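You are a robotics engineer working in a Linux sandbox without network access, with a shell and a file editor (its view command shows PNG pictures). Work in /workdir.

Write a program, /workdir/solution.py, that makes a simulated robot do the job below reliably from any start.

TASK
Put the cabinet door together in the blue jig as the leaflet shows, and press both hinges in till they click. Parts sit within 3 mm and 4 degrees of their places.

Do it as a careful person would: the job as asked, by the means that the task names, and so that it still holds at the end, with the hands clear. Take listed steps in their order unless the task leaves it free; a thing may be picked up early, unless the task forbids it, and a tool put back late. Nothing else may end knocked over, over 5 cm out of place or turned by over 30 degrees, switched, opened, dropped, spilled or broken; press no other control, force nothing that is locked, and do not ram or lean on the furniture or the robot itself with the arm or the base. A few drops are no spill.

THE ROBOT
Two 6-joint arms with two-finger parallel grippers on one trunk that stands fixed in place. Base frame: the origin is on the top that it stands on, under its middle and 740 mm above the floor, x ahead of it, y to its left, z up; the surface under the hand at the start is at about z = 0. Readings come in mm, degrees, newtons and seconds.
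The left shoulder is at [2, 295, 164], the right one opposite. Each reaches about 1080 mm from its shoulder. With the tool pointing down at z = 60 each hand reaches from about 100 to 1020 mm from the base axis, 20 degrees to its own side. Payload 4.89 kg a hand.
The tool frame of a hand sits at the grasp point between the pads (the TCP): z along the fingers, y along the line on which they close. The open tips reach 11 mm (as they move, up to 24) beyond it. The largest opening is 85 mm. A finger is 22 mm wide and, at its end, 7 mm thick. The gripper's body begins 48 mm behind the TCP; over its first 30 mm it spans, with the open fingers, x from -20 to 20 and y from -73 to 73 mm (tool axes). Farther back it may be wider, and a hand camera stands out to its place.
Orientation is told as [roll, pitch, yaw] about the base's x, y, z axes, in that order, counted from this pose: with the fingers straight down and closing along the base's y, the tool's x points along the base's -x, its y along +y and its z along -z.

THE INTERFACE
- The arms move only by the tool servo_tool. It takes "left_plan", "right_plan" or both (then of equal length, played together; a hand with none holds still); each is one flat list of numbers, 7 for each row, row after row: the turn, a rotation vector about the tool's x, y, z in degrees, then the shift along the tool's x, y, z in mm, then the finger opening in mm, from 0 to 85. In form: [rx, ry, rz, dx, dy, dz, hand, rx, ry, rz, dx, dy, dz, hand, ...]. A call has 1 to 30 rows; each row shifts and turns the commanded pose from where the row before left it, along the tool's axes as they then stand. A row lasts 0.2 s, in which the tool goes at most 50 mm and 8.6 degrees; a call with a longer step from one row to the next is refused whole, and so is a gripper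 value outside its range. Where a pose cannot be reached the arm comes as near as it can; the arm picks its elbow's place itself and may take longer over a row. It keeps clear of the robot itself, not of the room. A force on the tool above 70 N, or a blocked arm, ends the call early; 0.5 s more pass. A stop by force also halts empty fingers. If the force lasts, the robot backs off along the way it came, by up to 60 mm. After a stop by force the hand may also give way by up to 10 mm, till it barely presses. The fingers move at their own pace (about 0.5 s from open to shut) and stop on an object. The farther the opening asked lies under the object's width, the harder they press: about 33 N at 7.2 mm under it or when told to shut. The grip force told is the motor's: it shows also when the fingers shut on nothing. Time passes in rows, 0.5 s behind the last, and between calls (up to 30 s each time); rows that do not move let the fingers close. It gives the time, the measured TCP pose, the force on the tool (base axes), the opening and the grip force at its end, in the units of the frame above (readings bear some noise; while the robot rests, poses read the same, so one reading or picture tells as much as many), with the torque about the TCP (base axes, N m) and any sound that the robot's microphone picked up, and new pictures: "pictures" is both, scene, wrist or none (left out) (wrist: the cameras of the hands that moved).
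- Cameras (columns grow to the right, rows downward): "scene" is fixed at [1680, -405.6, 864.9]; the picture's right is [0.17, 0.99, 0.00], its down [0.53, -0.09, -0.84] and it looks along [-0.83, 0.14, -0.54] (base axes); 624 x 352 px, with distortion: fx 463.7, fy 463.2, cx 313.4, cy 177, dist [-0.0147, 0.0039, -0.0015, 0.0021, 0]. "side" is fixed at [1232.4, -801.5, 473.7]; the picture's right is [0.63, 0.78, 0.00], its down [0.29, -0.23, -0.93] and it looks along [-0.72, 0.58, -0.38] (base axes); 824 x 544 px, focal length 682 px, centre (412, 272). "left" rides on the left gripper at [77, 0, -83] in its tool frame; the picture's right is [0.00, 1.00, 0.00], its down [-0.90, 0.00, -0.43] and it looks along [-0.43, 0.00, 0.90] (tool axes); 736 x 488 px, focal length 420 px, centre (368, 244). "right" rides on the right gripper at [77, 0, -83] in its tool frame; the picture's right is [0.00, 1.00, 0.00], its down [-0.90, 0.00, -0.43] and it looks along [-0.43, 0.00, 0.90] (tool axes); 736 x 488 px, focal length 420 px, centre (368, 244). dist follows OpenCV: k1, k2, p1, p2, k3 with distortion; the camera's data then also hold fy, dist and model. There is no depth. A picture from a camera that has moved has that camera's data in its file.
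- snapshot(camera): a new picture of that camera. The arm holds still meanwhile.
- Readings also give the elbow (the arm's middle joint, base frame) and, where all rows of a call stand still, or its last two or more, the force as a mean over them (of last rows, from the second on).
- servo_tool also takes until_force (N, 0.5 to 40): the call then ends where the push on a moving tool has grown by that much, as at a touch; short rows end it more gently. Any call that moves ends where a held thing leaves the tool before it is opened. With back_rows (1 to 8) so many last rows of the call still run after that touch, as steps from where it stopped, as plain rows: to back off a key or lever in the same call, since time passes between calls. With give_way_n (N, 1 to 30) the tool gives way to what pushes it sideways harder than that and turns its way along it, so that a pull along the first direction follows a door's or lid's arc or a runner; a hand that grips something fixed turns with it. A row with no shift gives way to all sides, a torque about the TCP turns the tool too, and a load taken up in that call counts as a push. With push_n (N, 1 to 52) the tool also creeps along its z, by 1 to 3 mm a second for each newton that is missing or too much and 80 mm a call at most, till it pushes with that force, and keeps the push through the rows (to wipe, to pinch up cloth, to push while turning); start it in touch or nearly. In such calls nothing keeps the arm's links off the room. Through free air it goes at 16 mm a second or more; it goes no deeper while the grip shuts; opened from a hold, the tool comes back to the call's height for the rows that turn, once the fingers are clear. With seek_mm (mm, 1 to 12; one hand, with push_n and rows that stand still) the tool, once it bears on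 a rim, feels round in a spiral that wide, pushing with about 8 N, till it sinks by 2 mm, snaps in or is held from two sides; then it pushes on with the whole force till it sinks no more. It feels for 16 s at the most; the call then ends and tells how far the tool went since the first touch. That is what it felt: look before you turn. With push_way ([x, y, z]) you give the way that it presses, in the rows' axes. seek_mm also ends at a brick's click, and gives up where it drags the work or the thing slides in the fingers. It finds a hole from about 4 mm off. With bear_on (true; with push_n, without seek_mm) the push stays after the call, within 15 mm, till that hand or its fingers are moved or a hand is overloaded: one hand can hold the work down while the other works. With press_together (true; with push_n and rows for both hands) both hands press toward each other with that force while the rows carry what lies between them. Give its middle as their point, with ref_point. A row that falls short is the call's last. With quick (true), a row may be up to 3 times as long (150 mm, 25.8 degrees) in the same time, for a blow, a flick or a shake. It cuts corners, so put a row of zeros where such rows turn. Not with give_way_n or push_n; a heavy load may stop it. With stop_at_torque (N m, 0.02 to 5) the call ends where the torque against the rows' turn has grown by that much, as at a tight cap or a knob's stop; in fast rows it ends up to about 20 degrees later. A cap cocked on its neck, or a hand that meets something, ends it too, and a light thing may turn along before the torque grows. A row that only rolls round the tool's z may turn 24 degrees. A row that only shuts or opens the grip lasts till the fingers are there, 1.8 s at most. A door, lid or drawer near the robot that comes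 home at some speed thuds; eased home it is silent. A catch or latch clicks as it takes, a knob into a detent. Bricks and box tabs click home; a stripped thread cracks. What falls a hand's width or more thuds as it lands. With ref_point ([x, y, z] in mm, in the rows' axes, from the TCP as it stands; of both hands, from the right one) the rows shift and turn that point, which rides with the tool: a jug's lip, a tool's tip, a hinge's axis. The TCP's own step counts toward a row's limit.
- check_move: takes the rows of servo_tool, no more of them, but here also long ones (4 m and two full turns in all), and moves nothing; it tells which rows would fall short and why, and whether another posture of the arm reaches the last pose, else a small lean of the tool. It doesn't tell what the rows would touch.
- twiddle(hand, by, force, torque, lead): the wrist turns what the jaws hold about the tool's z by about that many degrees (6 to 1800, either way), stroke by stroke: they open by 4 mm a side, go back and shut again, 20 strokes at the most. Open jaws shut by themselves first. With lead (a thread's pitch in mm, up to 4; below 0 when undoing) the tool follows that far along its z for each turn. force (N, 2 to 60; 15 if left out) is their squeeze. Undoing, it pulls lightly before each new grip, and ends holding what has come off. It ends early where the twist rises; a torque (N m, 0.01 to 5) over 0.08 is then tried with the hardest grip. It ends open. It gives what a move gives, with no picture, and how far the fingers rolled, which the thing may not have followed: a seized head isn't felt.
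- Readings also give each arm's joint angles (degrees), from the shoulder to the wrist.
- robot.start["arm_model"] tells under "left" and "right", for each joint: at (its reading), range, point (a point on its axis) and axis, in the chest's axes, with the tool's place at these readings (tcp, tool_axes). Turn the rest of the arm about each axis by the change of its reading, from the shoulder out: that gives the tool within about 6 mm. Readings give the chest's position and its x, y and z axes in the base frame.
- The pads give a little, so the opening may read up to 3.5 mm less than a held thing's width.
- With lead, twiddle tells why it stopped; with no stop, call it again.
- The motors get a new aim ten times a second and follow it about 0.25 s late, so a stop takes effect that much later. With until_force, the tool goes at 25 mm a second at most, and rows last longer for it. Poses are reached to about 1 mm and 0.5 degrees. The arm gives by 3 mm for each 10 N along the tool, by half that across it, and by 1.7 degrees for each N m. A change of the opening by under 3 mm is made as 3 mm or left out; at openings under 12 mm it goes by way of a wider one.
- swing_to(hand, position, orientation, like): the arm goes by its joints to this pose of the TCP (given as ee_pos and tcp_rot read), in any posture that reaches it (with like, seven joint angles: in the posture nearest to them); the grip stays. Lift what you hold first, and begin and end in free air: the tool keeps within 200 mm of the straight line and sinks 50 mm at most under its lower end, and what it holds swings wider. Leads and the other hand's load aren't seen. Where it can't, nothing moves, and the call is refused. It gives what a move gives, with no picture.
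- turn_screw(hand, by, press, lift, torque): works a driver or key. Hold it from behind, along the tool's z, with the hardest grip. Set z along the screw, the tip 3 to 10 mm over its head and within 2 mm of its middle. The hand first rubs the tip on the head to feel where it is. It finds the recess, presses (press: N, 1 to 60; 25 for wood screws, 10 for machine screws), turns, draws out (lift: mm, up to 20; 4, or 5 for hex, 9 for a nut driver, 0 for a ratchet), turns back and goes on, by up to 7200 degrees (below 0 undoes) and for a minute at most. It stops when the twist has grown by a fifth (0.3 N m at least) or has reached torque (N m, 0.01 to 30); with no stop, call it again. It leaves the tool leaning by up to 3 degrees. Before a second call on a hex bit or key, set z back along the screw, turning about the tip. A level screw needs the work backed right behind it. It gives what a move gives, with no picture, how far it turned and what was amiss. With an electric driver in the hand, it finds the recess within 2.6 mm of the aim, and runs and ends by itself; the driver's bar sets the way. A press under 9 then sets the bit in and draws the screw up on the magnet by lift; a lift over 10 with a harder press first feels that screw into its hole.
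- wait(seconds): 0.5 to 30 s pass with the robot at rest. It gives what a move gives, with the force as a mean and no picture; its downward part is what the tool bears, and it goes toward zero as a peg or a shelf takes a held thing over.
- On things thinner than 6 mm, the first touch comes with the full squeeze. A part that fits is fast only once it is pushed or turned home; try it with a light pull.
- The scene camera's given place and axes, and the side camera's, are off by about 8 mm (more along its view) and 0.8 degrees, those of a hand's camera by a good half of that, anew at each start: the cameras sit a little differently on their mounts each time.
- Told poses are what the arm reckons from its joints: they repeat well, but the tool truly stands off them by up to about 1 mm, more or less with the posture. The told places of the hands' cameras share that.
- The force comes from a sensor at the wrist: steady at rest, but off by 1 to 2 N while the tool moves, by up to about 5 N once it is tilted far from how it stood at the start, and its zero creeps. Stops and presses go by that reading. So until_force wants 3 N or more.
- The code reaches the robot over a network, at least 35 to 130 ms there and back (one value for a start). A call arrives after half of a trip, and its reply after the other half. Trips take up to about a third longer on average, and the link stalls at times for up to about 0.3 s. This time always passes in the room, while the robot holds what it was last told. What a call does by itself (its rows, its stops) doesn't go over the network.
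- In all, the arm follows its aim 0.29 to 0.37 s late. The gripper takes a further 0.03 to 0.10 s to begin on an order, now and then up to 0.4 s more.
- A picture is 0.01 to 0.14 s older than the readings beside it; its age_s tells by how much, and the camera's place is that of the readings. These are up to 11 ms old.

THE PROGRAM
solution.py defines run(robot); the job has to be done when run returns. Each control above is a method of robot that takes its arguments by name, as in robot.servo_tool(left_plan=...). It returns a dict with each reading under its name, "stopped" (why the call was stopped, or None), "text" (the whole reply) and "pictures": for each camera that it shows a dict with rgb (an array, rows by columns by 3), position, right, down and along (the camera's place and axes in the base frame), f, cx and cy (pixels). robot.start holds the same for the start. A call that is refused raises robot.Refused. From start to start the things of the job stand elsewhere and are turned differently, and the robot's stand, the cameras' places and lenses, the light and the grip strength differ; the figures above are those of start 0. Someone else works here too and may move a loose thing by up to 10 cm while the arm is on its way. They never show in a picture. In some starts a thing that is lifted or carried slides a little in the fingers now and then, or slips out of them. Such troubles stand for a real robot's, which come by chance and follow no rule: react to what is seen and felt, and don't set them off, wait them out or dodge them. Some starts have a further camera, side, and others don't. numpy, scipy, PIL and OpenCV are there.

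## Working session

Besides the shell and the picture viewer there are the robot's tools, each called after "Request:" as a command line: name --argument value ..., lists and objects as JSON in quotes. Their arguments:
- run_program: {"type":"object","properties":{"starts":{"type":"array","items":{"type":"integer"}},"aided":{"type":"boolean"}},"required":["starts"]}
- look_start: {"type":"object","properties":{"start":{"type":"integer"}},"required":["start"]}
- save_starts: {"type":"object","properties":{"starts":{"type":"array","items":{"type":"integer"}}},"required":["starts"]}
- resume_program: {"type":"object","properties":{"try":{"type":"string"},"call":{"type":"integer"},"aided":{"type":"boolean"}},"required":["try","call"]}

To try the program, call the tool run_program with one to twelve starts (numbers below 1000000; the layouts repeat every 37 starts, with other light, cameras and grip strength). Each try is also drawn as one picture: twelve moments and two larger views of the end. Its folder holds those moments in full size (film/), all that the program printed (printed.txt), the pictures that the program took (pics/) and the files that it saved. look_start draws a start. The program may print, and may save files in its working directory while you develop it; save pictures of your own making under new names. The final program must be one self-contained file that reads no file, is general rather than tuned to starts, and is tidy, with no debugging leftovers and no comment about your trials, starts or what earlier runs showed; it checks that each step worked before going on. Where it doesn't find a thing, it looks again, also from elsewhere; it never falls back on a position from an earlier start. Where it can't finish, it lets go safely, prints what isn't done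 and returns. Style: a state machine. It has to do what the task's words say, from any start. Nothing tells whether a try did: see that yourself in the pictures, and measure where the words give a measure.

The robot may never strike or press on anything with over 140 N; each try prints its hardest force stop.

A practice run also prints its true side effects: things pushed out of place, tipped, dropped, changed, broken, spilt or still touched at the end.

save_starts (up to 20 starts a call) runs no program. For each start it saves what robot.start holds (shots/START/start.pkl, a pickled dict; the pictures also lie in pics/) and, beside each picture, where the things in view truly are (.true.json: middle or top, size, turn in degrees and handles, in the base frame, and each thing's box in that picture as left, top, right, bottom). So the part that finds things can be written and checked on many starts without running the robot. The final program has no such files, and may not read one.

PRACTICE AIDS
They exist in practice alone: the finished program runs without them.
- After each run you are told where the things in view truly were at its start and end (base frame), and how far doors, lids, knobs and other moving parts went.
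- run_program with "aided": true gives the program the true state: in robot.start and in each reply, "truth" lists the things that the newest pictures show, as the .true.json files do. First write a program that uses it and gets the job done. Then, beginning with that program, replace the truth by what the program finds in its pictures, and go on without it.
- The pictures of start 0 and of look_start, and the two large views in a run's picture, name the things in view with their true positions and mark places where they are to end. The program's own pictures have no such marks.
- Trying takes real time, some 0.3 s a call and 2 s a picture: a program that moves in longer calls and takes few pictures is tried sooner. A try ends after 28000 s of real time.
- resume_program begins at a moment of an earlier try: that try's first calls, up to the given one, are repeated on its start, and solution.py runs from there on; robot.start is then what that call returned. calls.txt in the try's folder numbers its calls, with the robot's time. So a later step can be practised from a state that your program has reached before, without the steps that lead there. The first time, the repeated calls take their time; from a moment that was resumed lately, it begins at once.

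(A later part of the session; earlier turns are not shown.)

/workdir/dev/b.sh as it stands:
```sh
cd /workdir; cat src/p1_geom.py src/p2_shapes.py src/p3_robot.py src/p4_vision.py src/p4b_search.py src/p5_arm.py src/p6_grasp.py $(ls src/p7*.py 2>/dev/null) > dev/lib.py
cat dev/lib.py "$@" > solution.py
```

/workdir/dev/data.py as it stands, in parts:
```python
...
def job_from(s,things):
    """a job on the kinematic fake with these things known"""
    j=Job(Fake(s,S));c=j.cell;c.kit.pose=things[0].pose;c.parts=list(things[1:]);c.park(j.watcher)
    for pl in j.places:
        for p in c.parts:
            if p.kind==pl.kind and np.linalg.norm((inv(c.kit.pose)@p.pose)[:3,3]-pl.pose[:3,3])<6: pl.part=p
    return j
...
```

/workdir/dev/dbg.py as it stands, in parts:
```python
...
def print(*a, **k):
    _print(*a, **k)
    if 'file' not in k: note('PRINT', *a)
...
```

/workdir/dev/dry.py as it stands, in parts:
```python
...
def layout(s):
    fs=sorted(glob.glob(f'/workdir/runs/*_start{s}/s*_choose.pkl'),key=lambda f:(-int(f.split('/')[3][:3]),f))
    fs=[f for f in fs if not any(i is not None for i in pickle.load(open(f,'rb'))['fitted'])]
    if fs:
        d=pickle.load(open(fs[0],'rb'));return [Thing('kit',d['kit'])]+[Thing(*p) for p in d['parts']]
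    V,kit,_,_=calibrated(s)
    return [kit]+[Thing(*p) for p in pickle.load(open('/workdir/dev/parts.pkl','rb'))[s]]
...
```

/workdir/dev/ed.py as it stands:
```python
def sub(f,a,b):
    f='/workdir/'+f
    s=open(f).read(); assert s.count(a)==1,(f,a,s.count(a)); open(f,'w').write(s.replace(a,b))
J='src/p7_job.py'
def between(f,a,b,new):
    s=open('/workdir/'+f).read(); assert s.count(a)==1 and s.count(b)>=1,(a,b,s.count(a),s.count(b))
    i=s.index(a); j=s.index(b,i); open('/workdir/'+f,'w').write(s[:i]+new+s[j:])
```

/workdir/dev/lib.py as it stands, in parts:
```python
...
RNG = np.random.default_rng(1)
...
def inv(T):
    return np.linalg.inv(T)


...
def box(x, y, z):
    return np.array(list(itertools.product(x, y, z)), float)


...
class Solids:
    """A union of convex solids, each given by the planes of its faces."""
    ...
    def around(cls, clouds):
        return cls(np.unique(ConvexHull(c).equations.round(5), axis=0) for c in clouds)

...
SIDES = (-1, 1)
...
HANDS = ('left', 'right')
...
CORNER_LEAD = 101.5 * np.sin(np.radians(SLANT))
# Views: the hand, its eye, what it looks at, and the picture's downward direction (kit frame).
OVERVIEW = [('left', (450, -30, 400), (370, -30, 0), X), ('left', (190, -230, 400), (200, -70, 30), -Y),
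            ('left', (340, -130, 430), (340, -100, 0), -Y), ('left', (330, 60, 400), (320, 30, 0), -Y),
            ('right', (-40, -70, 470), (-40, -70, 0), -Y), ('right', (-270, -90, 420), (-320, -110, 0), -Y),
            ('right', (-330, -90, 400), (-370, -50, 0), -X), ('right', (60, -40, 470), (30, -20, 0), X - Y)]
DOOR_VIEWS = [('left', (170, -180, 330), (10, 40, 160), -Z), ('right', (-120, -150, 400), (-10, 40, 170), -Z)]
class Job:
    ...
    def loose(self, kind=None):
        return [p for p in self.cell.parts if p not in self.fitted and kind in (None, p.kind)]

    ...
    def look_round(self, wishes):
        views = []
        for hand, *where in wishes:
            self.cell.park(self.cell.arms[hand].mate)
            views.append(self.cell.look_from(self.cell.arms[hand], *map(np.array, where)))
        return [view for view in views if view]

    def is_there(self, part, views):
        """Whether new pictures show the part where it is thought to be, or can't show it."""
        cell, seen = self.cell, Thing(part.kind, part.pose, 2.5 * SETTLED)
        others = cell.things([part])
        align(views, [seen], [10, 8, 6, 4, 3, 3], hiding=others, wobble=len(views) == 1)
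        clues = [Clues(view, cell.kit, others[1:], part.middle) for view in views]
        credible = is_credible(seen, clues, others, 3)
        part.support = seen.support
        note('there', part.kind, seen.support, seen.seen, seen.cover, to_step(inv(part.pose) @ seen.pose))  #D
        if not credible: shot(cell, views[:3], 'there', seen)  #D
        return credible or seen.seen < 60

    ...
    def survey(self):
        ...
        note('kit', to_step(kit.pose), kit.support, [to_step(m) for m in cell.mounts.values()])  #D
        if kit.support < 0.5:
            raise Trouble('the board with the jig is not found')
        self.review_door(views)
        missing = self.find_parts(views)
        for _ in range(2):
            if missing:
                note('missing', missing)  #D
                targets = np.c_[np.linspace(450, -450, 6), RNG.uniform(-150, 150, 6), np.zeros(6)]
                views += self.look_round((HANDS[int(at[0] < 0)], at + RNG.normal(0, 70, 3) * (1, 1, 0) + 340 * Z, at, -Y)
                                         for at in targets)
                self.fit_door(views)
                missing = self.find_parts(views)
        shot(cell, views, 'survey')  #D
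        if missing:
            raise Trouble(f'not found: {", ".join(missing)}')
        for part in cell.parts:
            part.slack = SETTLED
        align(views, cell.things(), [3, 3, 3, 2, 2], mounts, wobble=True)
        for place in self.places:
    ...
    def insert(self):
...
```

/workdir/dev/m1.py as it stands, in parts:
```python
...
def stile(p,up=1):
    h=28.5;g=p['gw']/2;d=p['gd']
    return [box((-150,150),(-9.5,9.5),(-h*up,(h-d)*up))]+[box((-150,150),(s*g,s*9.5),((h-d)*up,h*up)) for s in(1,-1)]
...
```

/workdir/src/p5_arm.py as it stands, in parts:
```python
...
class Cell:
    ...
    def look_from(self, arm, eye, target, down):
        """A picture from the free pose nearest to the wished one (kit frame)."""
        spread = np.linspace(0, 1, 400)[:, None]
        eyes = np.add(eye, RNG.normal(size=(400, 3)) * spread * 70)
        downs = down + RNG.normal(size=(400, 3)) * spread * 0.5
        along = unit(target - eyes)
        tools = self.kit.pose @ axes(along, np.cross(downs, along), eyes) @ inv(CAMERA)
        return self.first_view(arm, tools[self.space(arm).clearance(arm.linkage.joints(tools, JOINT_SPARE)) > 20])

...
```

```bash
cd /workdir && grep -E "^missing|^bores" runs/02[0-4]*/log.txt | cut -c1-150 | head -50; sh dev/b.sh dev/dbg.py; cd dev; export OMP_NUM_THREADS=1; (python dry.py 9 10 11 12 14 15 > /tmp/d1.txt 2>&1 & python dry.py 16 19 25 3 7 13 > /tmp/d2.txt 2>&1; wait); cat /tmp/d1.txt /tmp/d2.txt
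```

```text
runs/024_start10/log.txt:bores [  0.   -65.28 -77.65  41.08]
runs/024_start11/log.txt:bores [-95.29 -36.18  65.55 -73.07]
runs/024_start12/log.txt:bores [-65.91 -33.28 -64.69  26.75]
runs/024_start14/log.txt:bores [-25.35   7.66 -41.22  23.26]
runs/024_start14/log.txt:missing ['the bores']
runs/024_start14/log.txt:bores [-28.8    4.43 -44.18  43.38]
runs/024_start15/log.txt:bores [ 16.39 -78.08 -81.54  47.86]
runs/024_start2/log.txt:bores [-18.35  -6.82   0.   -57.36]
runs/024_start2/log.txt:missing ['the bores']
runs/024_start2/log.txt:bores [ -23.8  -140.48    2.88 -164.05]
runs/024_start3/log.txt:bores [-37.18 -16.6  -50.46  59.88]
runs/024_start4/log.txt:bores [-96.35 -42.76 -69.64  33.57]
runs/024_start5/log.txt:bores [  7.17 -39.79 -48.78  40.  ]
runs/024_start7/log.txt:bores [ -1.75 -18.84 -45.91  51.66]
runs/024_start8/log.txt:bores [-561.02    0.     48.36  -51.95]
runs/024_start9/log.txt:bores [-83.89 -35.4  -76.1   33.4 ]
9 41s cpu, 740s robot plain stile:r:line_up:4.3 rail:r:line_up:3.9 rail:r:line_up:2.5 panel:r:line_up:4.6 bored stile:r:line_up:4.9 hinge:r:line_up:2.3 hinge:r:lay_down:6.5 hinge:r:line_up:2.3
10 38s cpu, 739s robot plain stile:r:line_up:4.3 rail:r:line_up:3.2 rail:r:line_up:3.2 panel:r:line_up:4.6 bored stile:r:line_up:4.9 hinge:r:line_up:2.6 hinge:r:lay_down:5.4 hinge:r:line_up:2.3
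11 36s cpu, 680s robot plain stile:r:line_up:4.3 rail:r:line_up:1.8 rail:r:line_up:2.5 panel:r:line_up:4.6 bored stile:r:line_up:4.9 hinge:r:line_up:2.3 hinge:r:line_up:1.6
12 44s cpu, 691s robot plain stile:r:line_up:4.3 rail:r:line_up:3.9 rail:r:line_up:2.5 panel:r:line_up:4.6 bored stile:r:line_up:4.9 hinge:r:line_up:2.7 hinge:r:line_up:1.8
14 43s cpu, 757s robot plain stile:r:line_up:4.3 rail:r:line_up:3.5 rail:r:line_up:3.2 panel:r:line_up:4.6 bored stile:r:line_up:4.9 hinge:r:line_up:2.6 hinge:l:lay_down:7.3 hinge:l:line_up:2.8
15 37s cpu, 707s robot plain stile:r:line_up:4.3 rail:r:line_up:3.2 rail:r:line_up:2.5 panel:r:line_up:4.6 bored stile:r:line_up:4.9 hinge:r:line_up:2.2 hinge:r:line_up:0.5
16 45s cpu, 700s robot plain stile:r:line_up:4.3 rail:r:line_up:3.3 rail:r:line_up:2.5 panel:r:line_up:4.6 bored stile:r:line_up:4.9 hinge:r:line_up:2.6 hinge:l:line_up:1.6
19 49s cpu, 760s robot plain stile:r:line_up:4.3 rail:r:line_up:3.8 rail:l:line_up:2.4 rail:r:line_up:4.2 panel:r:line_up:4.6 bored stile:r:line_up:4.7 hinge:r:line_up:2.1 hinge:l:line_up:2.4
25 34s cpu, 724s robot plain stile:r:line_up:4.3 rail:r:line_up:3.8 rail:r:line_up:2.5 panel:r:line_up:4.6 bored stile:r:line_up:4.9 hinge:r:line_up:2.1 hinge:r:lay_down:6.6 hinge:r:line_up:2.2
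3 56s cpu, 883s robot plain stile:r:line_up:4.3 rail:r:line_up:2.6 rail:r:line_up:4.2 rail:r:line_up:1.8 rail:r:line_up:4.2 panel:r:line_up:4.6 bored stile:r:line_up:4.9 hinge:r:line_up:2.6 hinge:r:lay_down:6.1 hinge:r:line_up:2.3
7 42s cpu, 732s robot plain stile:r:line_up:4.3 rail:r:line_up:3.2 rail:r:line_up:2.5 panel:r:line_up:4.6 bored stile:r:line_up:4.9 hinge:r:lay_down:4.0 hinge:r:line_up:0.9 hinge:l:line_up:2.6
13 48s cpu, 711s robot rail:r:lay_down:10.0 plain stile:r:line_up:4.3 rail:r:line_up:3.5 rail:r:line_up:3.2 panel:r:line_up:4.6 bored stile:r:line_up:4.9 hinge:r:line_up:3.1 hinge:r:line_up:2.1
```

```bash
cd /workdir && python -c "
import cv2
im=cv2.imread('runs/024_start2/d01_survey.jpg');print(im.shape)
cv2.imwrite('/tmp/a.jpg',cv2.resize(im,None,fx=.8,fy=.8))"
```

```text
(2440, 2208, 3)
```

View /tmp/a.jpg

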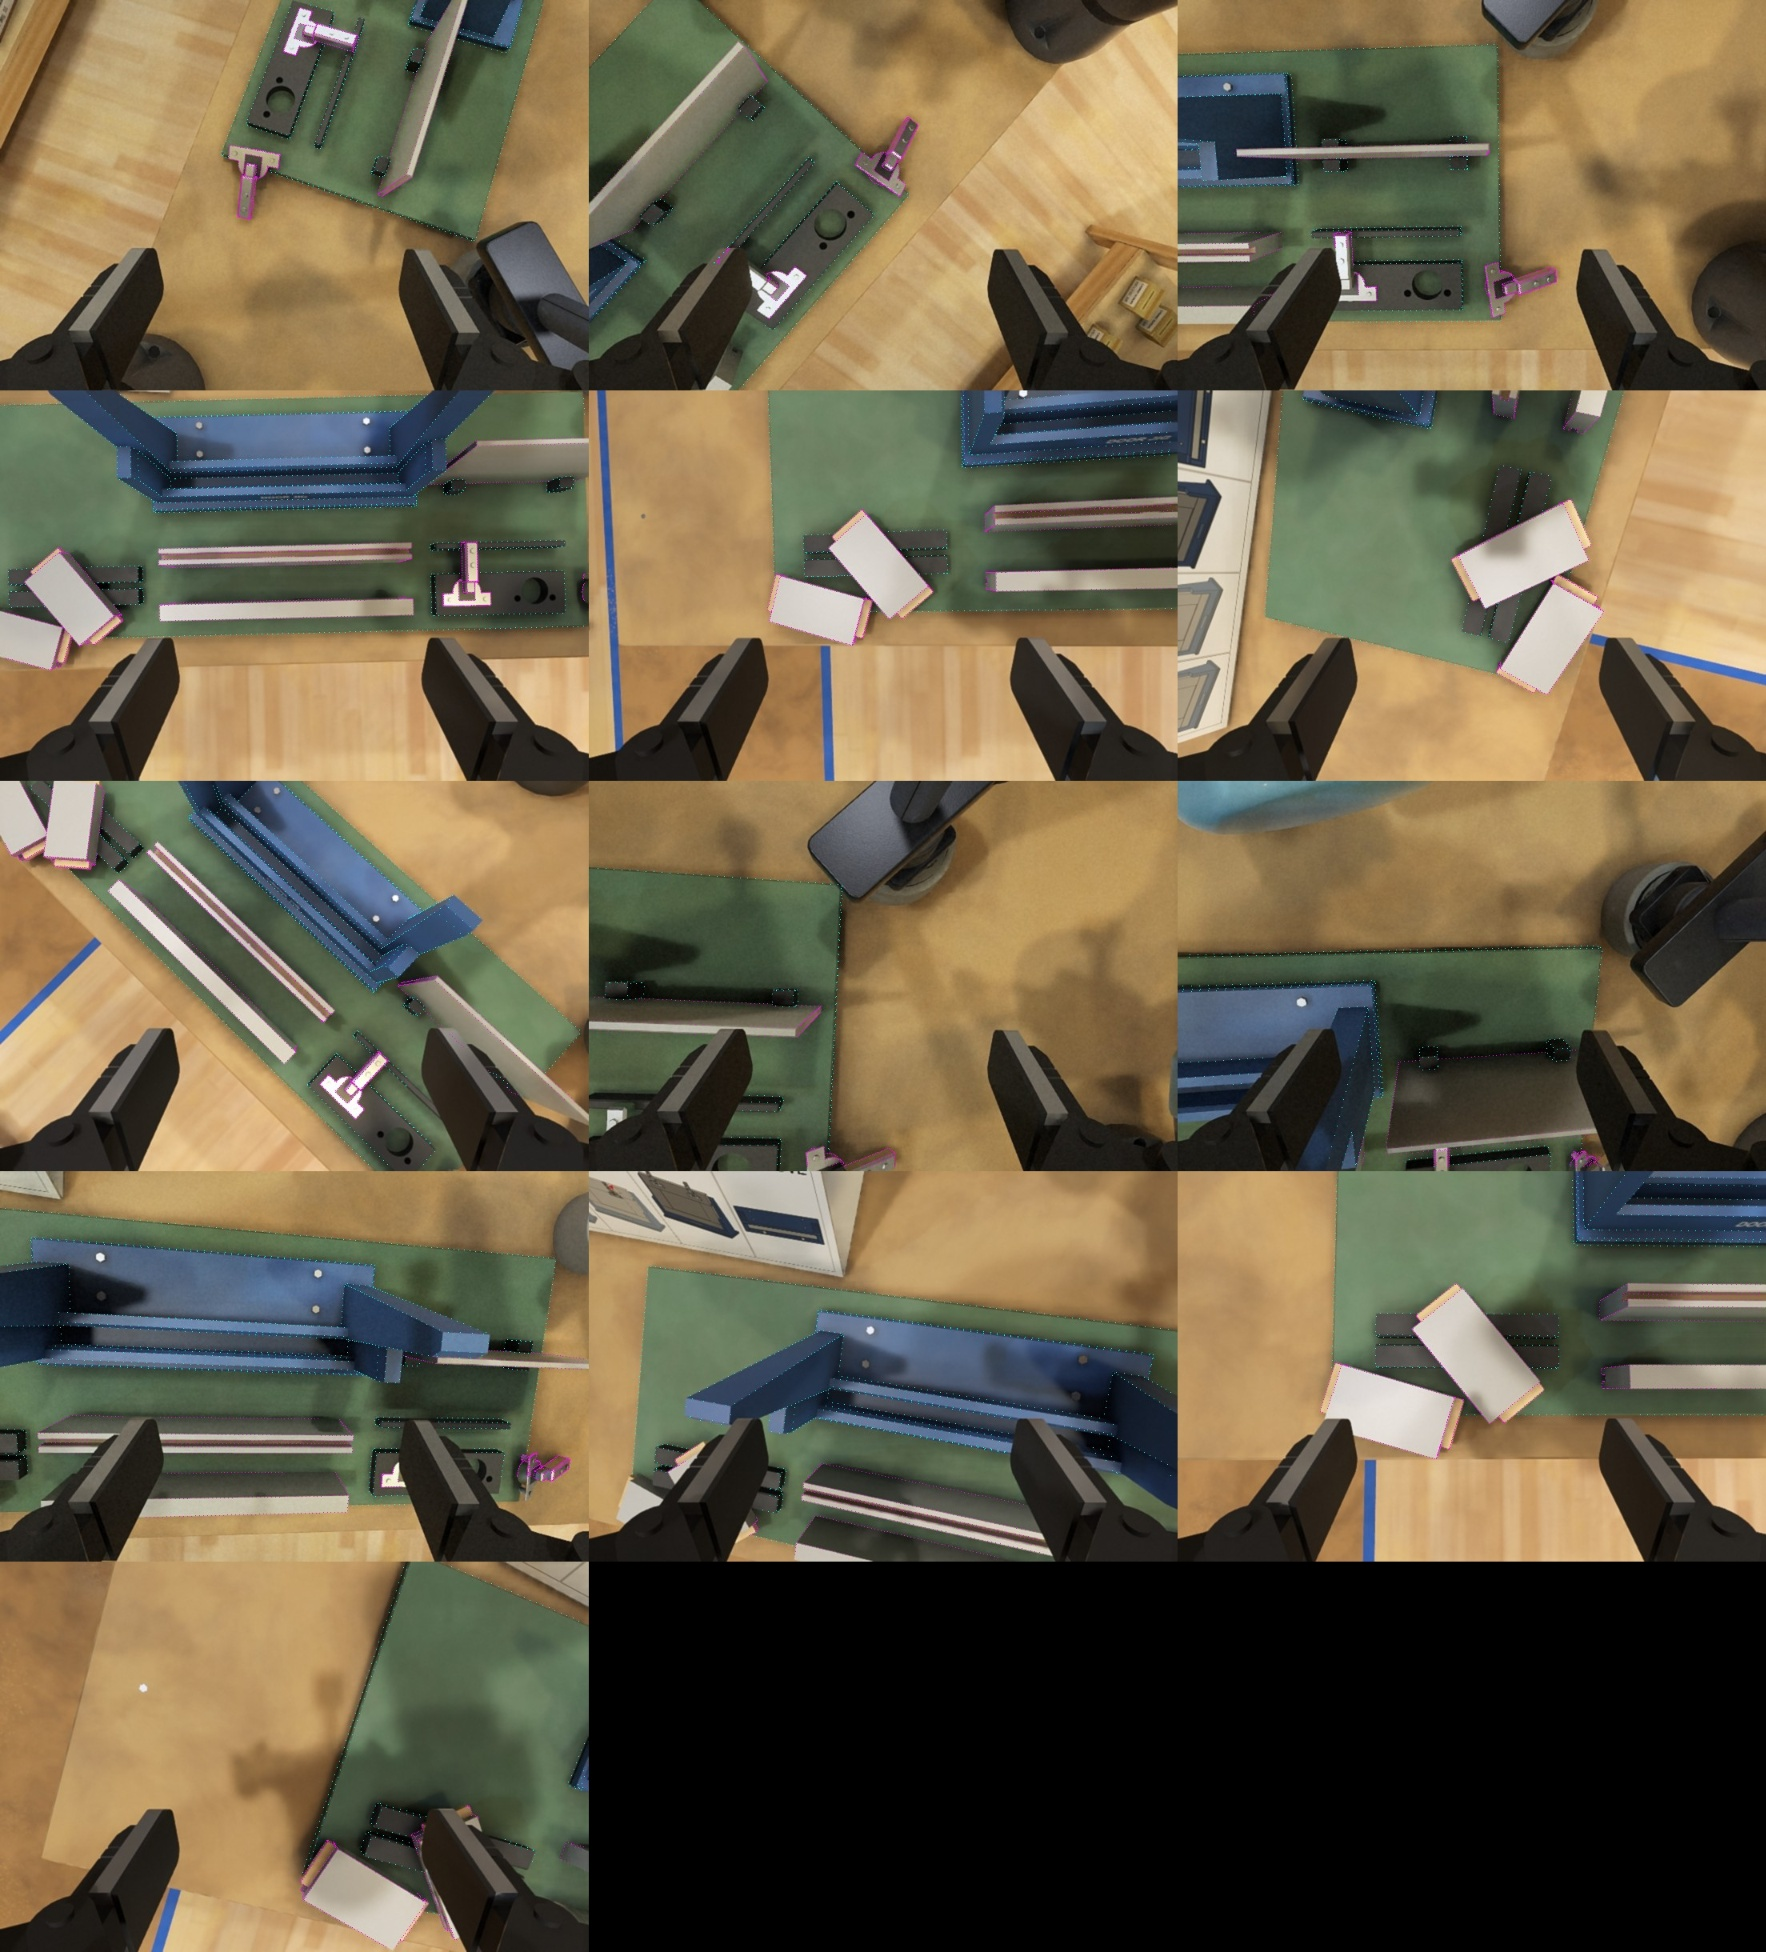

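```bash
cd /workdir && python - <<'E'
import sys;sys.path.insert(0,'dev')
from ed import *
sub(J,'''# Views: the hand, its eye, what it looks at, and the picture's downward direction (kit frame).
OVERVIEW = [('left', (450, -30, 400), (370, -30, 0), X), ('left', (190, -230, 400), (200, -70, 30), -Y),
''','''# Views: the hand, its eye, what it looks at, and the picture's downward direction (kit frame).
ANY_WAY = np.zeros(3)
OVERVIEW = [('left', (450, -30, 400), (370, -30, 0), X), ('left', (190, -230, 400), (200, -70, 30), -Y),
            ('left', (30, -300, 350), (0, -100, 30), ANY_WAY),
''')
sub('src/p5_arm.py',"spread = np.linspace(0, 1, 400)[:, None]","spread = np.linspace(0.01, 1, 400)[:, None]")
sub(J,'''                targets = np.c_[np.linspace(450, -450, 6), RNG.uniform(-150, 150, 6), np.zeros(6)]
                views += self.look_round((HANDS[int(at[0] < 0)], at + RNG.normal(0, 70, 3) * (1, 1, 0) + 340 * Z, at, -Y)
                                         for at in targets)
''','''                views += self.look_round(self.further_views())
''')
sub(J,'''    def is_there(self''','''    def further_views(self):
        """Views from new places: all over the board if a part is missing, or else at the stiles' faces."""
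        if all(part.pose is not None for part in self.cell.parts):
            stiles = [inv(self.cell.kit.pose) @ stile.pose for stile in self.loose('plain stile')]
            sights = [(T[:3, 3], s * 170 * T[:3, 1] * (1, 1, 0)) for T in stiles for s in SIDES]
        else:
            sights = [((x, RNG.uniform(-150, 150), 0), RNG.normal(0, 70, 3) * (1, 1, 0)) for x in np.linspace(450, -450, 6)]
        return [(HANDS[int(at[0] < 0)], at + aside + 340 * Z, at, ANY_WAY) for at, aside in sights]

    def is_there(self''')
E
sh dev/b.sh dev/dbg.py; cd dev; export OMP_NUM_THREADS=1; cat > t15.py <<'E'
from data import *
from dry import layout
for s in (2,8,11,6,7,12):
    j=job_from(s,layout(s));c=j.cell;K=inv(c.kit.pose)
    c.unknown=Solids.around([box((-520, 520), (-220, 170), (0, 150)),box((-200, 200), (0, 140), (0, 250))]).at(c.kit.pose)
    for p in c.parts:
        if p.kind=='bored stile':p.kind='plain stile'
    W=sorted(OVERVIEW,key=lambda w:w[0])+j.further_views()
    out=[]
    for w in W:
        v=j.look_round([w]);out.append('%s %s'%(w[0][0],int(np.linalg.norm((K@v[0].pose)[:3,3]-w[1])) if v else '--'))
    print(s,out,c.readings['time_s'])
E
python t15.py
```

```text
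2 ['l 36', 'l 1', 'l 0', 'l 0', 'l 0', 'r 1', 'r 1', 'r 1', 'r 0', 'r 2', 'r 1', 'l 0', 'l 0'] 75.60000000000001
8 ['l 35', 'l 9', 'l 2', 'l 39', 'l 0', 'r 0', 'r 0', 'r 44', 'r 1', 'l 1', 'l 0', 'l 4', 'l 0'] 83.60000000000002
11 ['l 1', 'l 1', 'l 1', 'l 0', 'l 1', 'r 0', 'r 38', 'r 90', 'r 1', 'r 1', 'r 0', 'r 0', 'r 2'] 63.8
6 ['l 7', 'l 1', 'l 2', 'l 1', 'l 1', 'r 0', 'r 6', 'r 32', 'r 1', 'r 1', 'r 1', 'r 0', 'r 1'] 61.2
7 ['l 1', 'l 1', 'l 0', 'l 1', 'l 0', 'r 1', 'r 58', 'r 75', 'r 1', 'r 1', 'r 5', 'l 0', 'l 3'] 73.4
12 ['l 25', 'l 1', 'l 0', 'l 1', 'l 1', 'r 0', 'r 14', 'r 60', 'r 1', 'r 1', 'r 1', 'r 0', 'r 2'] 66.39999999999999
```

```bash
cd /workdir && sh dev/b.sh dev/dbg.py && cp -r src src_026
```

```text
(no output)
```

Request:
run_program --starts '[9,10,11,13,16,17,18,19,20,21,22,24]'

```text
start 9: the program ran to its end; ended at 1571 s after 431 calls; force stops 0; side effects: door stile on the floor; door stile was dropped, not set down; picture: runs/026_start9/film.png
truly, at the start (base frame, mm): plain stile middle [575.0, -146.0, 41.0], turned 135.0 degrees; tenoned rail middle [902.0, -414.0, 20.0], turned 169.0 degrees; tenoned rail middle [723.0, -388.0, 22.0], turned -103.0 degrees; door panel middle [297.0, -7.0, 74.0], turned 135.0 degrees; bored stile middle [622.0, -99.0, 41.0], turned -45.0 degrees; press-in hinge middle [429.0, 40.0, 29.0], turned -45.0 degrees; press-in hinge middle [395.0, 167.0, 27.0], turned 31.0 degrees; door leaflet middle [505.0, -557.0, 133.0], turned 138.0 degrees; door jig middle [484.0, -237.0, 119.0], turned 135.0 degrees; door kit board middle [534.0, -187.0, 17.0], turned 135.0 degrees
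truly, at the end (base frame, mm): plain stile middle [798.0, 431.0, -730.0], turned -128.0 degrees; tenoned rail middle [902.0, -414.0, 20.0], turned 169.0 degrees; tenoned rail middle [723.0, -388.0, 22.0], turned -103.0 degrees; door panel middle [297.0, -7.0, 74.0], turned 135.0 degrees; bored stile middle [622.0, -99.0, 41.0], turned -45.0 degrees; press-in hinge middle [429.0, 40.0, 29.0], turned -45.0 degrees; press-in hinge middle [395.0, 167.0, 27.0], turned 31.0 degrees; door leaflet middle [505.0, -557.0, 133.0], turned 138.0 degrees; door jig middle [484.0, -237.0, 119.0], turned 135.0 degrees; carton leaflet middle [296.0, -687.0, 133.0], turned -45.0 degrees
take: the plain stile slipped in the right hand
carry: the plain stile slipped in the right hand
survey: not found: a plain stile
survey: not found: a plain stile
survey: not found: a plain stile
survey: not found: a plain stile
survey: not found: a plain stile
Not done: a plain stile is not in its place.
Not done: a rail is not in its place.
Not done: a rail is not in its place.
Not done: a panel is not in its place.
Not done: a bored stile is not in its place.
Not done: a hinge is not in its place.
Not done: a hinge is not in its place.

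start 10: the program ran to its end; ended at 1198 s after 510 calls; force stops 0; side effects: none; picture: runs/026_start10/film.png
truly, at the start (base frame, mm): plain stile middle [641.0, -324.0, 41.0], turned -42.0 degrees; tenoned rail middle [730.0, -249.0, 22.0], turned -136.0 degrees; tenoned rail middle [842.0, -380.0, 22.0], turned -180.0 degrees; door panel middle [226.0, -7.0, 74.0], turned 135.0 degrees; bored stile middle [551.0, -99.0, 41.0], turned -45.0 degrees; press-in hinge middle [358.0, 40.0, 29.0], turned -45.0 degrees; press-in hinge middle [322.0, 203.0, 12.0], turned -131.0 degrees; door leaflet middle [501.0, -647.0, 133.0], turned 137.0 degrees; door jig middle [414.0, -237.0, 119.0], turned 135.0 degrees; door kit board middle [463.0, -187.0, 17.0], turned 135.0 degrees
truly, at the end (base frame, mm): plain stile middle [435.0, -215.0, 53.0], turned -45.0 degrees; tenoned rail middle [349.0, -129.0, 134.0], turned -45.0 degrees; tenoned rail middle [522.0, -301.0, 134.0], turned 135.0 degrees; door panel middle [436.0, -215.0, 132.0], turned -45.0 degrees; bored stile middle [435.0, -215.0, 215.0], turned -45.0 degrees; press-in hinge middle [385.0, -145.0, 244.0], turned -45.0 degrees; press-in hinge middle [505.0, -266.0, 244.0], turned -45.0 degrees; door leaflet middle [501.0, -647.0, 133.0], turned 137.0 degrees; door jig middle [414.0, -237.0, 119.0], turned 135.0 degrees; carton leaflet middle [226.0, -687.0, 133.0], turned -45.0 degrees
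carry: the rail slipped in the right hand

start 11: the program ran to its end; ended at 1028 s after 479 calls; force stops 0; side effects: none; picture: runs/026_start11/film.png
truly, at the start (base frame, mm): plain stile middle [646.0, -217.0, 41.0], turned 135.0 degrees; tenoned rail middle [984.0, -439.0, 22.0], turned -7.0 degrees; tenoned rail middle [756.0, -413.0, 22.0], turned -31.0 degrees; door panel middle [368.0, -78.0, 74.0], turned 135.0 degrees; bored stile middle [693.0, -170.0, 41.0], turned -45.0 degrees; press-in hinge middle [336.0, 71.0, 16.0], turned -30.0 degrees; press-in hinge middle [436.0, 33.0, 29.0], turned -45.0 degrees; door jig middle [555.0, -307.0, 119.0], turned 135.0 degrees; door kit board middle [605.0, -258.0, 17.0], turned 135.0 degrees
truly, at the end (base frame, mm): plain stile middle [576.0, -286.0, 53.0], turned 135.0 degrees; tenoned rail middle [491.0, -200.0, 134.0], turned -45.0 degrees; tenoned rail middle [662.0, -373.0, 134.0], turned 135.0 degrees; door panel middle [577.0, -287.0, 132.0], turned 135.0 degrees; bored stile middle [577.0, -286.0, 215.0], turned -45.0 degrees; press-in hinge middle [526.0, -217.0, 244.0], turned -45.0 degrees; press-in hinge middle [646.0, -337.0, 244.0], turned -45.0 degrees; door jig middle [555.0, -308.0, 119.0], turned 135.0 degrees; door leaflet middle [617.0, -663.0, 133.0], turned 137.0 degrees

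start 13: the program ran to its end; ended at 1002 s after 432 calls; force stops 0; side effects: none; picture: runs/026_start13/film.png
truly, at the start (base frame, mm): plain stile middle [498.0, -129.0, 41.0], turned -47.0 degrees; tenoned rail middle [540.0, -263.0, 50.0], turned -45.0 degrees; tenoned rail middle [794.0, -433.0, 25.0], turned 67.0 degrees; door panel middle [226.0, -7.0, 74.0], turned 135.0 degrees; bored stile middle [551.0, -99.0, 41.0], turned -45.0 degrees; press-in hinge middle [358.0, 40.0, 29.0], turned -45.0 degrees; press-in hinge middle [253.0, 115.0, 29.0], turned 14.0 degrees; door jig middle [414.0, -237.0, 119.0], turned 135.0 degrees; door leaflet middle [487.0, -609.0, 133.0], turned 136.0 degrees; door kit board middle [463.0, -187.0, 17.0], turned 135.0 degrees
truly, at the end (base frame, mm): plain stile middle [435.0, -216.0, 53.0], turned -45.0 degrees; tenoned rail middle [350.0, -130.0, 134.0], turned -45.0 degrees; tenoned rail middle [521.0, -301.0, 134.0], turned 135.0 degrees; door panel middle [436.0, -215.0, 132.0], turned -45.0 degrees; bored stile middle [435.0, -215.0, 215.0], turned -45.0 degrees; press-in hinge middle [358.0, 40.0, 29.0], turned -45.0 degrees; press-in hinge middle [385.0, -145.0, 244.0], turned -45.0 degrees; door jig middle [414.0, -237.0, 119.0], turned 135.0 degrees; door kit board middle [463.0, -187.0, 17.0], turned 135.0 degrees; door leaflet middle [487.0, -609.0, 133.0], turned 136.0 degrees; carton leaflet middle [226.0, -687.0, 133.0], turned -45.0 degrees
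carry: the rail slipped in the right hand
release: the left arm did not get through: left hand out of reach, approached as far as the arm can
recover: the left arm did not get through: left hand out of reach, approached as far as the arm can
recover: the left arm did not get through: left hand out of reach, approached as far as the arm can
recover: the left arm did not get through: left hand out of reach, approached as far as the arm can
recover: the left arm did not get through: left hand out of reach, approached as far as the arm can
recover: the left arm did not get through: left hand out of reach, approached as far as the arm can
Not done: a hinge is not in its place.
Not done: a hinge has not clicked.

start 16: the program ran to its end; ended at 2808 s after 1046 calls; force stops 0; side effects: door hinge2 was dropped, not set down; door hinge1 was dropped, not set down; picture: runs/026_start16/film.png
truly, at the start (base frame, mm): plain stile middle [540.0, -182.0, 41.0], turned 135.0 degrees; tenoned rail middle [610.0, -329.0, 73.0], turned 133.0 degrees; tenoned rail middle [741.0, -345.0, 36.0], turned -36.0 degrees; door panel middle [262.0, -42.0, 74.0], turned 135.0 degrees; bored stile middle [587.0, -134.0, 41.0], turned -45.0 degrees; press-in hinge middle [394.0, 5.0, 29.0], turned -45.0 degrees; press-in hinge middle [200.0, -63.0, 24.0], turned -134.0 degrees; door leaflet middle [550.0, -674.0, 133.0], turned 131.0 degrees; door jig middle [449.0, -272.0, 119.0], turned 135.0 degrees; door kit board middle [499.0, -223.0, 17.0], turned 135.0 degrees; carton leaflet middle [261.0, -722.0, 133.0], turned -45.0 degrees
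truly, at the end (base frame, mm): plain stile middle [470.0, -251.0, 53.0], turned 135.0 degrees; tenoned rail middle [557.0, -337.0, 134.0], turned 135.0 degrees; tenoned rail middle [384.0, -164.0, 134.0], turned -45.0 degrees; door panel middle [472.0, -252.0, 132.0], turned 135.0 degrees; bored stile middle [470.0, -250.0, 216.0], turned -45.0 degrees; press-in hinge middle [502.0, -92.0, 27.0], turned -25.0 degrees; press-in hinge middle [445.0, -156.0, 40.0], turned -45.0 degrees; door jig middle [449.0, -272.0, 119.0], turned 135.0 degrees; door leaflet middle [550.0, -674.0, 133.0], turned 131.0 degrees
take: the plain stile slipped in the right hand
carry: the bored stile slipped in the right hand
locate: the plain stile is not made out
press: the hinge does not click
press: the hinge does not click
survey: not found: a hinge
survey: not found: a hinge
Not done: a hinge is not in its place.
Not done: a hinge is not in its place.

start 17: the program ran to its end; ended at 1086 s after 488 calls; force stops 0; side effects: none; picture: runs/026_start17/film.png
truly, at the start (base frame, mm): plain stile middle [575.0, -146.0, 41.0], turned 135.0 degrees; tenoned rail middle [687.0, -362.0, 22.0], turned 167.0 degrees; tenoned rail middle [787.0, -191.0, 18.0], turned -164.0 degrees; door panel middle [297.0, -7.0, 74.0], turned 135.0 degrees; bored stile middle [622.0, -99.0, 41.0], turned -45.0 degrees; press-in hinge middle [230.0, -60.0, 24.0], turned -69.0 degrees; press-in hinge middle [332.0, 125.0, 27.0], turned 74.0 degrees; door jig middle [484.0, -237.0, 119.0], turned 135.0 degrees; door leaflet middle [542.0, -589.0, 133.0], turned 131.0 degrees; door kit board middle [534.0, -187.0, 17.0], turned 135.0 degrees
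truly, at the end (base frame, mm): plain stile middle [505.0, -215.0, 53.0], turned 135.0 degrees; tenoned rail middle [592.0, -301.0, 134.0], turned 135.0 degrees; tenoned rail middle [420.0, -129.0, 134.0], turned -45.0 degrees; door panel middle [506.0, -216.0, 132.0], turned 135.0 degrees; bored stile middle [506.0, -216.0, 215.0], turned -45.0 degrees; press-in hinge middle [456.0, -146.0, 244.0], turned -45.0 degrees; press-in hinge middle [576.0, -267.0, 244.0], turned -45.0 degrees; door leaflet middle [542.0, -589.0, 133.0], turned 131.0 degrees; door jig middle [484.0, -237.0, 119.0], turned 135.0 degrees; carton leaflet middle [296.0, -687.0, 133.0], turned -45.0 degrees

start 18: the program ran to its end; ended at 1061 s after 453 calls; force stops 0; side effects: none; picture: runs/026_start18/film.png
truly, at the start (base frame, mm): plain stile middle [544.0, -128.0, 41.0], turned -55.0 degrees; tenoned rail middle [928.0, -381.0, 21.0], turned 76.0 degrees; tenoned rail middle [724.0, -419.0, 22.0], turned 132.0 degrees; door panel middle [297.0, -7.0, 74.0], turned 135.0 degrees; bored stile middle [622.0, -99.0, 41.0], turned -45.0 degrees; press-in hinge middle [429.0, 40.0, 29.0], turned -45.0 degrees; press-in hinge middle [235.0, -50.0, 24.0], turned -119.0 degrees; door jig middle [484.0, -237.0, 119.0], turned 135.0 degrees; door kit board middle [534.0, -187.0, 17.0], turned 135.0 degrees; door leaflet middle [585.0, -635.0, 133.0], turned 134.0 degrees
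truly, at the end (base frame, mm): plain stile middle [505.0, -215.0, 53.0], turned -45.0 degrees; tenoned rail middle [591.0, -301.0, 134.0], turned 135.0 degrees; tenoned rail middle [420.0, -130.0, 134.0], turned -45.0 degrees; door panel middle [506.0, -216.0, 132.0], turned -45.0 degrees; bored stile middle [507.0, -216.0, 215.0], turned -45.0 degrees; press-in hinge middle [456.0, -147.0, 244.0], turned -45.0 degrees; press-in hinge middle [576.0, -267.0, 244.0], turned -45.0 degrees; door jig middle [484.0, -237.0, 119.0], turned 135.0 degrees; door leaflet middle [585.0, -635.0, 133.0], turned 134.0 degrees; carton leaflet middle [296.0, -687.0, 133.0], turned -45.0 degrees

start 19: the program ran to its end; ended at 1120 s after 501 calls; force stops 0; side effects: none; picture: runs/026_start19/film.png
truly, at the start (base frame, mm): plain stile middle [564.0, -162.0, 41.0], turned 140.0 degrees; tenoned rail middle [691.0, -365.0, 22.0], turned 175.0 degrees; tenoned rail middle [798.0, -400.0, 22.0], turned 56.0 degrees; door panel middle [262.0, 28.0, 74.0], turned 135.0 degrees; bored stile middle [587.0, -64.0, 41.0], turned -45.0 degrees; press-in hinge middle [394.0, 76.0, 29.0], turned -45.0 degrees; press-in hinge middle [343.0, 195.0, 27.0], turned -44.0 degrees; door jig middle [449.0, -201.0, 119.0], turned 135.0 degrees; door kit board middle [499.0, -152.0, 17.0], turned 135.0 degrees; door leaflet middle [509.0, -565.0, 133.0], turned 133.0 degrees
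truly, at the end (base frame, mm): plain stile middle [471.0, -180.0, 53.0], turned 135.0 degrees; tenoned rail middle [557.0, -266.0, 134.0], turned 135.0 degrees; tenoned rail middle [384.0, -94.0, 134.0], turned -45.0 degrees; door panel middle [470.0, -179.0, 132.0], turned -45.0 degrees; bored stile middle [471.0, -180.0, 215.0], turned -45.0 degrees; press-in hinge middle [421.0, -111.0, 244.0], turned -45.0 degrees; press-in hinge middle [541.0, -232.0, 244.0], turned -45.0 degrees; door leaflet middle [509.0, -565.0, 133.0], turned 133.0 degrees; carton leaflet middle [261.0, -651.0, 133.0], turned -45.0 degrees; door jig middle [449.0, -201.0, 119.0], turned 135.0 degrees

start 20: the program ran to its end; ended at 1271 s after 554 calls; force stops 0; side effects: none; picture: runs/026_start20/film.png
truly, at the start (base frame, mm): plain stile middle [575.0, -146.0, 41.0], turned 135.0 degrees; tenoned rail middle [917.0, -449.0, 16.0], turned 41.0 degrees; tenoned rail middle [699.0, -338.0, 22.0], turned 13.0 degrees; door panel middle [297.0, -7.0, 74.0], turned 135.0 degrees; bored stile middle [622.0, -99.0, 41.0], turned -45.0 degrees; press-in hinge middle [306.0, 131.0, 24.0], turned -24.0 degrees; press-in hinge middle [281.0, -86.0, 24.0], turned -116.0 degrees; door leaflet middle [589.0, -622.0, 133.0], turned 135.0 degrees; carton leaflet middle [296.0, -687.0, 133.0], turned -45.0 degrees; door jig middle [484.0, -237.0, 119.0], turned 135.0 degrees; door kit board middle [534.0, -187.0, 17.0], turned 135.0 degrees
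truly, at the end (base frame, mm): plain stile middle [506.0, -216.0, 53.0], turned 135.0 degrees; tenoned rail middle [592.0, -302.0, 134.0], turned 135.0 degrees; tenoned rail middle [420.0, -129.0, 134.0], turned -45.0 degrees; door panel middle [505.0, -215.0, 132.0], turned -45.0 degrees; bored stile middle [506.0, -216.0, 215.0], turned -45.0 degrees; press-in hinge middle [456.0, -146.0, 244.0], turned -45.0 degrees; press-in hinge middle [575.0, -267.0, 244.0], turned -45.0 degrees; door jig middle [484.0, -237.0, 119.0], turned 135.0 degrees; door leaflet middle [589.0, -622.0, 133.0], turned 135.0 degrees; carton leaflet middle [296.0, -687.0, 133.0], turned -45.0 degrees
carry: the panel slipped in the right hand

start 21: the program ran to its end; ended at 1094 s after 491 calls; force stops 0; side effects: none; picture: runs/026_start21/film.png
truly, at the start (base frame, mm): plain stile middle [575.0, -146.0, 41.0], turned 135.0 degrees; tenoned rail middle [771.0, -382.0, 22.0], turned -134.0 degrees; tenoned rail middle [879.0, -405.0, 22.0], turned 141.0 degrees; door panel middle [297.0, -7.0, 74.0], turned 135.0 degrees; bored stile middle [622.0, -99.0, 41.0], turned -45.0 degrees; press-in hinge middle [347.0, 42.0, 29.0], turned 151.0 degrees; press-in hinge middle [318.0, 162.0, 24.0], turned -55.0 degrees; door leaflet middle [571.0, -630.0, 133.0], turned 139.0 degrees; door kit board middle [534.0, -187.0, 17.0], turned 135.0 degrees; door jig middle [484.0, -237.0, 119.0], turned 135.0 degrees
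truly, at the end (base frame, mm): plain stile middle [505.0, -215.0, 53.0], turned -45.0 degrees; tenoned rail middle [591.0, -302.0, 134.0], turned 135.0 degrees; tenoned rail middle [420.0, -129.0, 134.0], turned -45.0 degrees; door panel middle [505.0, -215.0, 132.0], turned 135.0 degrees; bored stile middle [506.0, -216.0, 215.0], turned -45.0 degrees; press-in hinge middle [575.0, -267.0, 244.0], turned -45.0 degrees; press-in hinge middle [456.0, -147.0, 244.0], turned -45.0 degrees; door leaflet middle [571.0, -630.0, 133.0], turned 139.0 degrees; door jig middle [484.0, -237.0, 119.0], turned 135.0 degrees; carton leaflet middle [296.0, -687.0, 133.0], turned -45.0 degrees

start 22: the program ran to its end; ended at 977 s after 441 calls; force stops 0; side effects: none; picture: runs/026_start22/film.png
truly, at the start (base frame, mm): plain stile middle [575.0, -146.0, 41.0], turned 135.0 degrees; tenoned rail middle [715.0, -395.0, 22.0], turned -132.0 degrees; tenoned rail middle [938.0, -414.0, 17.0], turned -139.0 degrees; door panel middle [297.0, -7.0, 74.0], turned 135.0 degrees; bored stile middle [622.0, -99.0, 41.0], turned -45.0 degrees; press-in hinge middle [429.0, 40.0, 29.0], turned -45.0 degrees; press-in hinge middle [365.0, 104.0, 29.0], turned -45.0 degrees; door jig middle [484.0, -237.0, 119.0], turned 135.0 degrees; door leaflet middle [579.0, -649.0, 133.0], turned 140.0 degrees; door kit board middle [534.0, -187.0, 17.0], turned 135.0 degrees
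truly, at the end (base frame, mm): plain stile middle [506.0, -216.0, 53.0], turned -45.0 degrees; tenoned rail middle [592.0, -302.0, 134.0], turned 135.0 degrees; tenoned rail middle [420.0, -129.0, 134.0], turned -45.0 degrees; door panel middle [506.0, -216.0, 132.0], turned -45.0 degrees; bored stile middle [507.0, -216.0, 215.0], turned -45.0 degrees; press-in hinge middle [456.0, -147.0, 244.0], turned -45.0 degrees; press-in hinge middle [576.0, -267.0, 244.0], turned -45.0 degrees; door jig middle [484.0, -237.0, 119.0], turned 135.0 degrees; door leaflet middle [579.0, -649.0, 133.0], turned 140.0 degrees; carton leaflet middle [296.0, -687.0, 133.0], turned -45.0 degrees

start 24: the program ran to its end; ended at 984 s after 450 calls; force stops 0; side effects: none; picture: runs/026_start24/film.png
truly, at the start (base frame, mm): plain stile middle [527.0, -132.0, 41.0], turned 135.0 degrees; tenoned rail middle [781.0, -355.0, 36.0], turned -173.0 degrees; tenoned rail middle [880.0, -381.0, 18.0], turned 88.0 degrees; door panel middle [226.0, -7.0, 74.0], turned 135.0 degrees; bored stile middle [551.0, -99.0, 41.0], turned -45.0 degrees; press-in hinge middle [206.0, -115.0, 23.0], turned -19.0 degrees; press-in hinge middle [204.0, 133.0, 15.0], turned 4.0 degrees; door jig middle [414.0, -237.0, 119.0], turned 135.0 degrees; door leaflet middle [505.0, -633.0, 133.0], turned 140.0 degrees; door kit board middle [463.0, -187.0, 17.0], turned 135.0 degrees
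truly, at the end (base frame, mm): plain stile middle [435.0, -216.0, 53.0], turned 135.0 degrees; tenoned rail middle [350.0, -129.0, 134.0], turned -45.0 degrees; tenoned rail middle [521.0, -301.0, 134.0], turned 135.0 degrees; door panel middle [435.0, -215.0, 132.0], turned -45.0 degrees; bored stile middle [435.0, -215.0, 215.0], turned -45.0 degrees; press-in hinge middle [384.0, -145.0, 244.0], turned -45.0 degrees; press-in hinge middle [504.0, -266.0, 244.0], turned -45.0 degrees; door leaflet middle [505.0, -633.0, 133.0], turned 140.0 degrees; door jig middle [414.0, -237.0, 119.0], turned 135.0 degrees; carton leaflet middle [226.0, -687.0, 133.0], turned -45.0 degrees
```

```bash
cd /workdir; grep -v hardest runs/026_start9/log.txt | cut -c1-260 | head -60
```

```text
STATE survey 0.00 0
kit [ 532.74 -186.01    0.06    0.08   -0.06  134.96] 0.84 [array([ 5.37, -0.55, -5.17, -0.24, -0.21,  0.12]), array([ 3.52, -1.48,  0.57,  0.65,  0.29, -0.05])]
bores [ -38.67 -197.87  -77.15  113.79]
   panel [295.1  40.1  74. ] x [-1.  0. -0.] up [-0. -0.  1.] sup 0.96 939 cover 0
   plain stile [ -0.  -58.   40.5] x [ 1.  0. -0.] up [-0.  0.  1.] sup 0.95 3054 cover 0
   bored stile [  -0.1 -124.6   40.8] x [ 1.  0. -0.] up [-0.  0.  1.] sup 0.92 1496 cover 0
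   rail [-276.     7.9   22.4] x [ 0.53 -0.85 -0.02] up [-0.02 -1.   -0.  ] sup 0.85 1535 cover 0
   rail [-420.9 -100.1   19.9] x [-0.82 -0.55 -0.17] up [-0.17  0.98 -0.1 ] sup 0.84 1314 cover 0
   hinge [ 235.2 -109.5   26.7] x [-0.  1.  0.] up [0. 0. 1.] sup 0.91 1771 cover 0
   hinge [ 371.1 -157.8   24. ] x [-0.97  0.24  0.  ] up [ 0.   -0.02  1.  ] sup 0.84 889 cover 0
STATE choose 56.90 25
choose plain stile [0.] [ 0.  40.  52.5]
STATE locate 56.90 25
   plain stile [ -0.5 -57.8  41.1] x [ 1. -0.  0.] up [0.   0.01 1.  ] sup 0.94 1331 cover 0.96
STATE plan 99.40 30
plan right line_up 4.30 43.00 [-0.    0.   29.79] [ 0.  0. -1.] [-1.  0. -0.] [ 0.  40.  52.5  0.   0.  -0. ] [0. 0. 0.]
STATE take 99.40 30
there plain stile 0.98 308.33 1.00 [ 0.    0.23  1.6  -0.48 -0.13  0.08]
there plain stile 0.97 194.67 1.00 [ 0.    0.32  0.53 -0.14 -0.13  0.06]
gripped 18.90 [-0.2  0.1  0.9] [ 0.03  0.05 -0.04 -0.06  0.05 -0.13]
   # 39 ['stopped in row 9 (right hand): the held thing left the tool; the commanded pose is now the measured one'] {}
PRINT take: the plain stile slipped in the right hand
STATE recover 124.90 39
STATE survey 124.90 39
kit [ 532.72 -186.04   -0.08    0.08   -0.06  134.96] 0.83 [array([ 5.27, -0.63, -5.15, -0.25, -0.21,  0.11]), array([ 3.63, -1.31,  0.64,  0.68,  0.28, -0.04])]
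   panel [295.1  40.1  74.2] x [-1.  0. -0.] up [-0. -0.  1.] sup 0.96 1011 cover 0
   plain stile [  0.6 -24.9  21.9] x [ 1. -0. -0.] up [-0.   -1.    0.01] sup 0.96 1264 cover 0
   bored stile [  -0.1 -124.6   40.9] x [ 1.  0. -0.] up [-0.  0.  1.] sup 0.92 1452 cover 0
   rail [-276.     7.9   22.4] x [ 0.53 -0.85 -0.02] up [-0.02 -1.   -0.  ] sup 0.90 1643 cover 0
   rail [-420.9 -100.2   19.7] x [-0.82 -0.55 -0.16] up [-0.16  0.98 -0.11] sup 0.85 1206 cover 0
   hinge [ 235.1 -109.5   26.8] x [-0.  1. -0.] up [-0.  0.  1.] sup 0.90 1476 cover 0
   hinge [ 371.1 -157.9   23.9] x [-0.97  0.24 -0.  ] up [-0.   -0.01  1.  ] sup 0.88 937 cover 0
STATE choose 187.70 65
choose plain stile [0.] [ 0.  40.  52.5]
STATE locate 187.70 65
   plain stile [  0.6 -24.9  22.6] x [ 1.    0.   -0.01] up [-0.01 -1.    0.01] sup 0.97 423 cover 1.00
STATE plan 226.10 69
STATE drag 226.10 69
drag right [ -15.77  -17.56   61.6    -2.39 -179.54   -1.52] [ 26.32 -24.39  -0.04]
   # 73 ["stopped in row 10 (right hand): the force on the tool changed by as much as was asked; the commanded pose now lies on the row's line, as far along as the tool got"] {}
touch [ 0.15 -1.    7.19  0.24 -0.08  0.14] [-0.5  0.5  0.2]
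dragged None [ 24.19 -25.25  -7.24] [ 0.6 -3.8  6.9]
again the plain stile does not come into the open
STATE locate 255.20 76
   plain stile [ 24.3 -48.2  21.9] x [ 1.   -0.01  0.  ] up [ 0. -1.  0.] sup 0.69 932 cover 1.00
STATE plan 269.10 81
plan right hand_over 5.48 81.00 [-25.   -24.98   0.  ] [0. 1. 0.] [ 1. -0.  0.] [ 245.22 -106.98  256.5   -32.48   90.69 -122.67] [0. 0. 0.]
STATE take 269.10 81
there plain stile 1.00 122.00 1.00 [ 0.47 -0.39 -0.24  0.02 -0.1   0.03]
there plain stile 0.99 72.00 1.00 [ 0.   -0.13 -0.29  0.01 -0.12  0.09]
gripped 0.00 [-0.3  0.3 13.9] [-0.35  1.23 -7.43 -0.25 -0.38  0.15]
again the fingers do not close on the plain stile
STATE locate 299.40 91
   plain stile [ 24.2 -51.   21.6] x [ 1.    0.04 -0.  ] up [-0. -1.  0.] sup 0.77 929 cover 0.99
STATE plan 312.60 97
plan right hand_over 6.24 81.00 [-25.   -22.48   0.  ] [0. 1. 0.] [-1.  0.  0.] [ 227.37 -100.83  217.09  -18.01   80.8  -131.28] [0. 0. 0.]
STATE take 312.60 97
there plain stile 1.00 113.00 1.00 [-0.   -1.09 -0.36 -0.02 -0.03 -0.27]
there plain stile 1.00 68.00 1.00 [ 0.   -0.74 -0.12 -0.01 -0.02 -0.2 ]
gripped 56.70 [-0.4  0.2  2.7] [-0.06  0.13 -0.37  0.14  0.15 -0.04]
```

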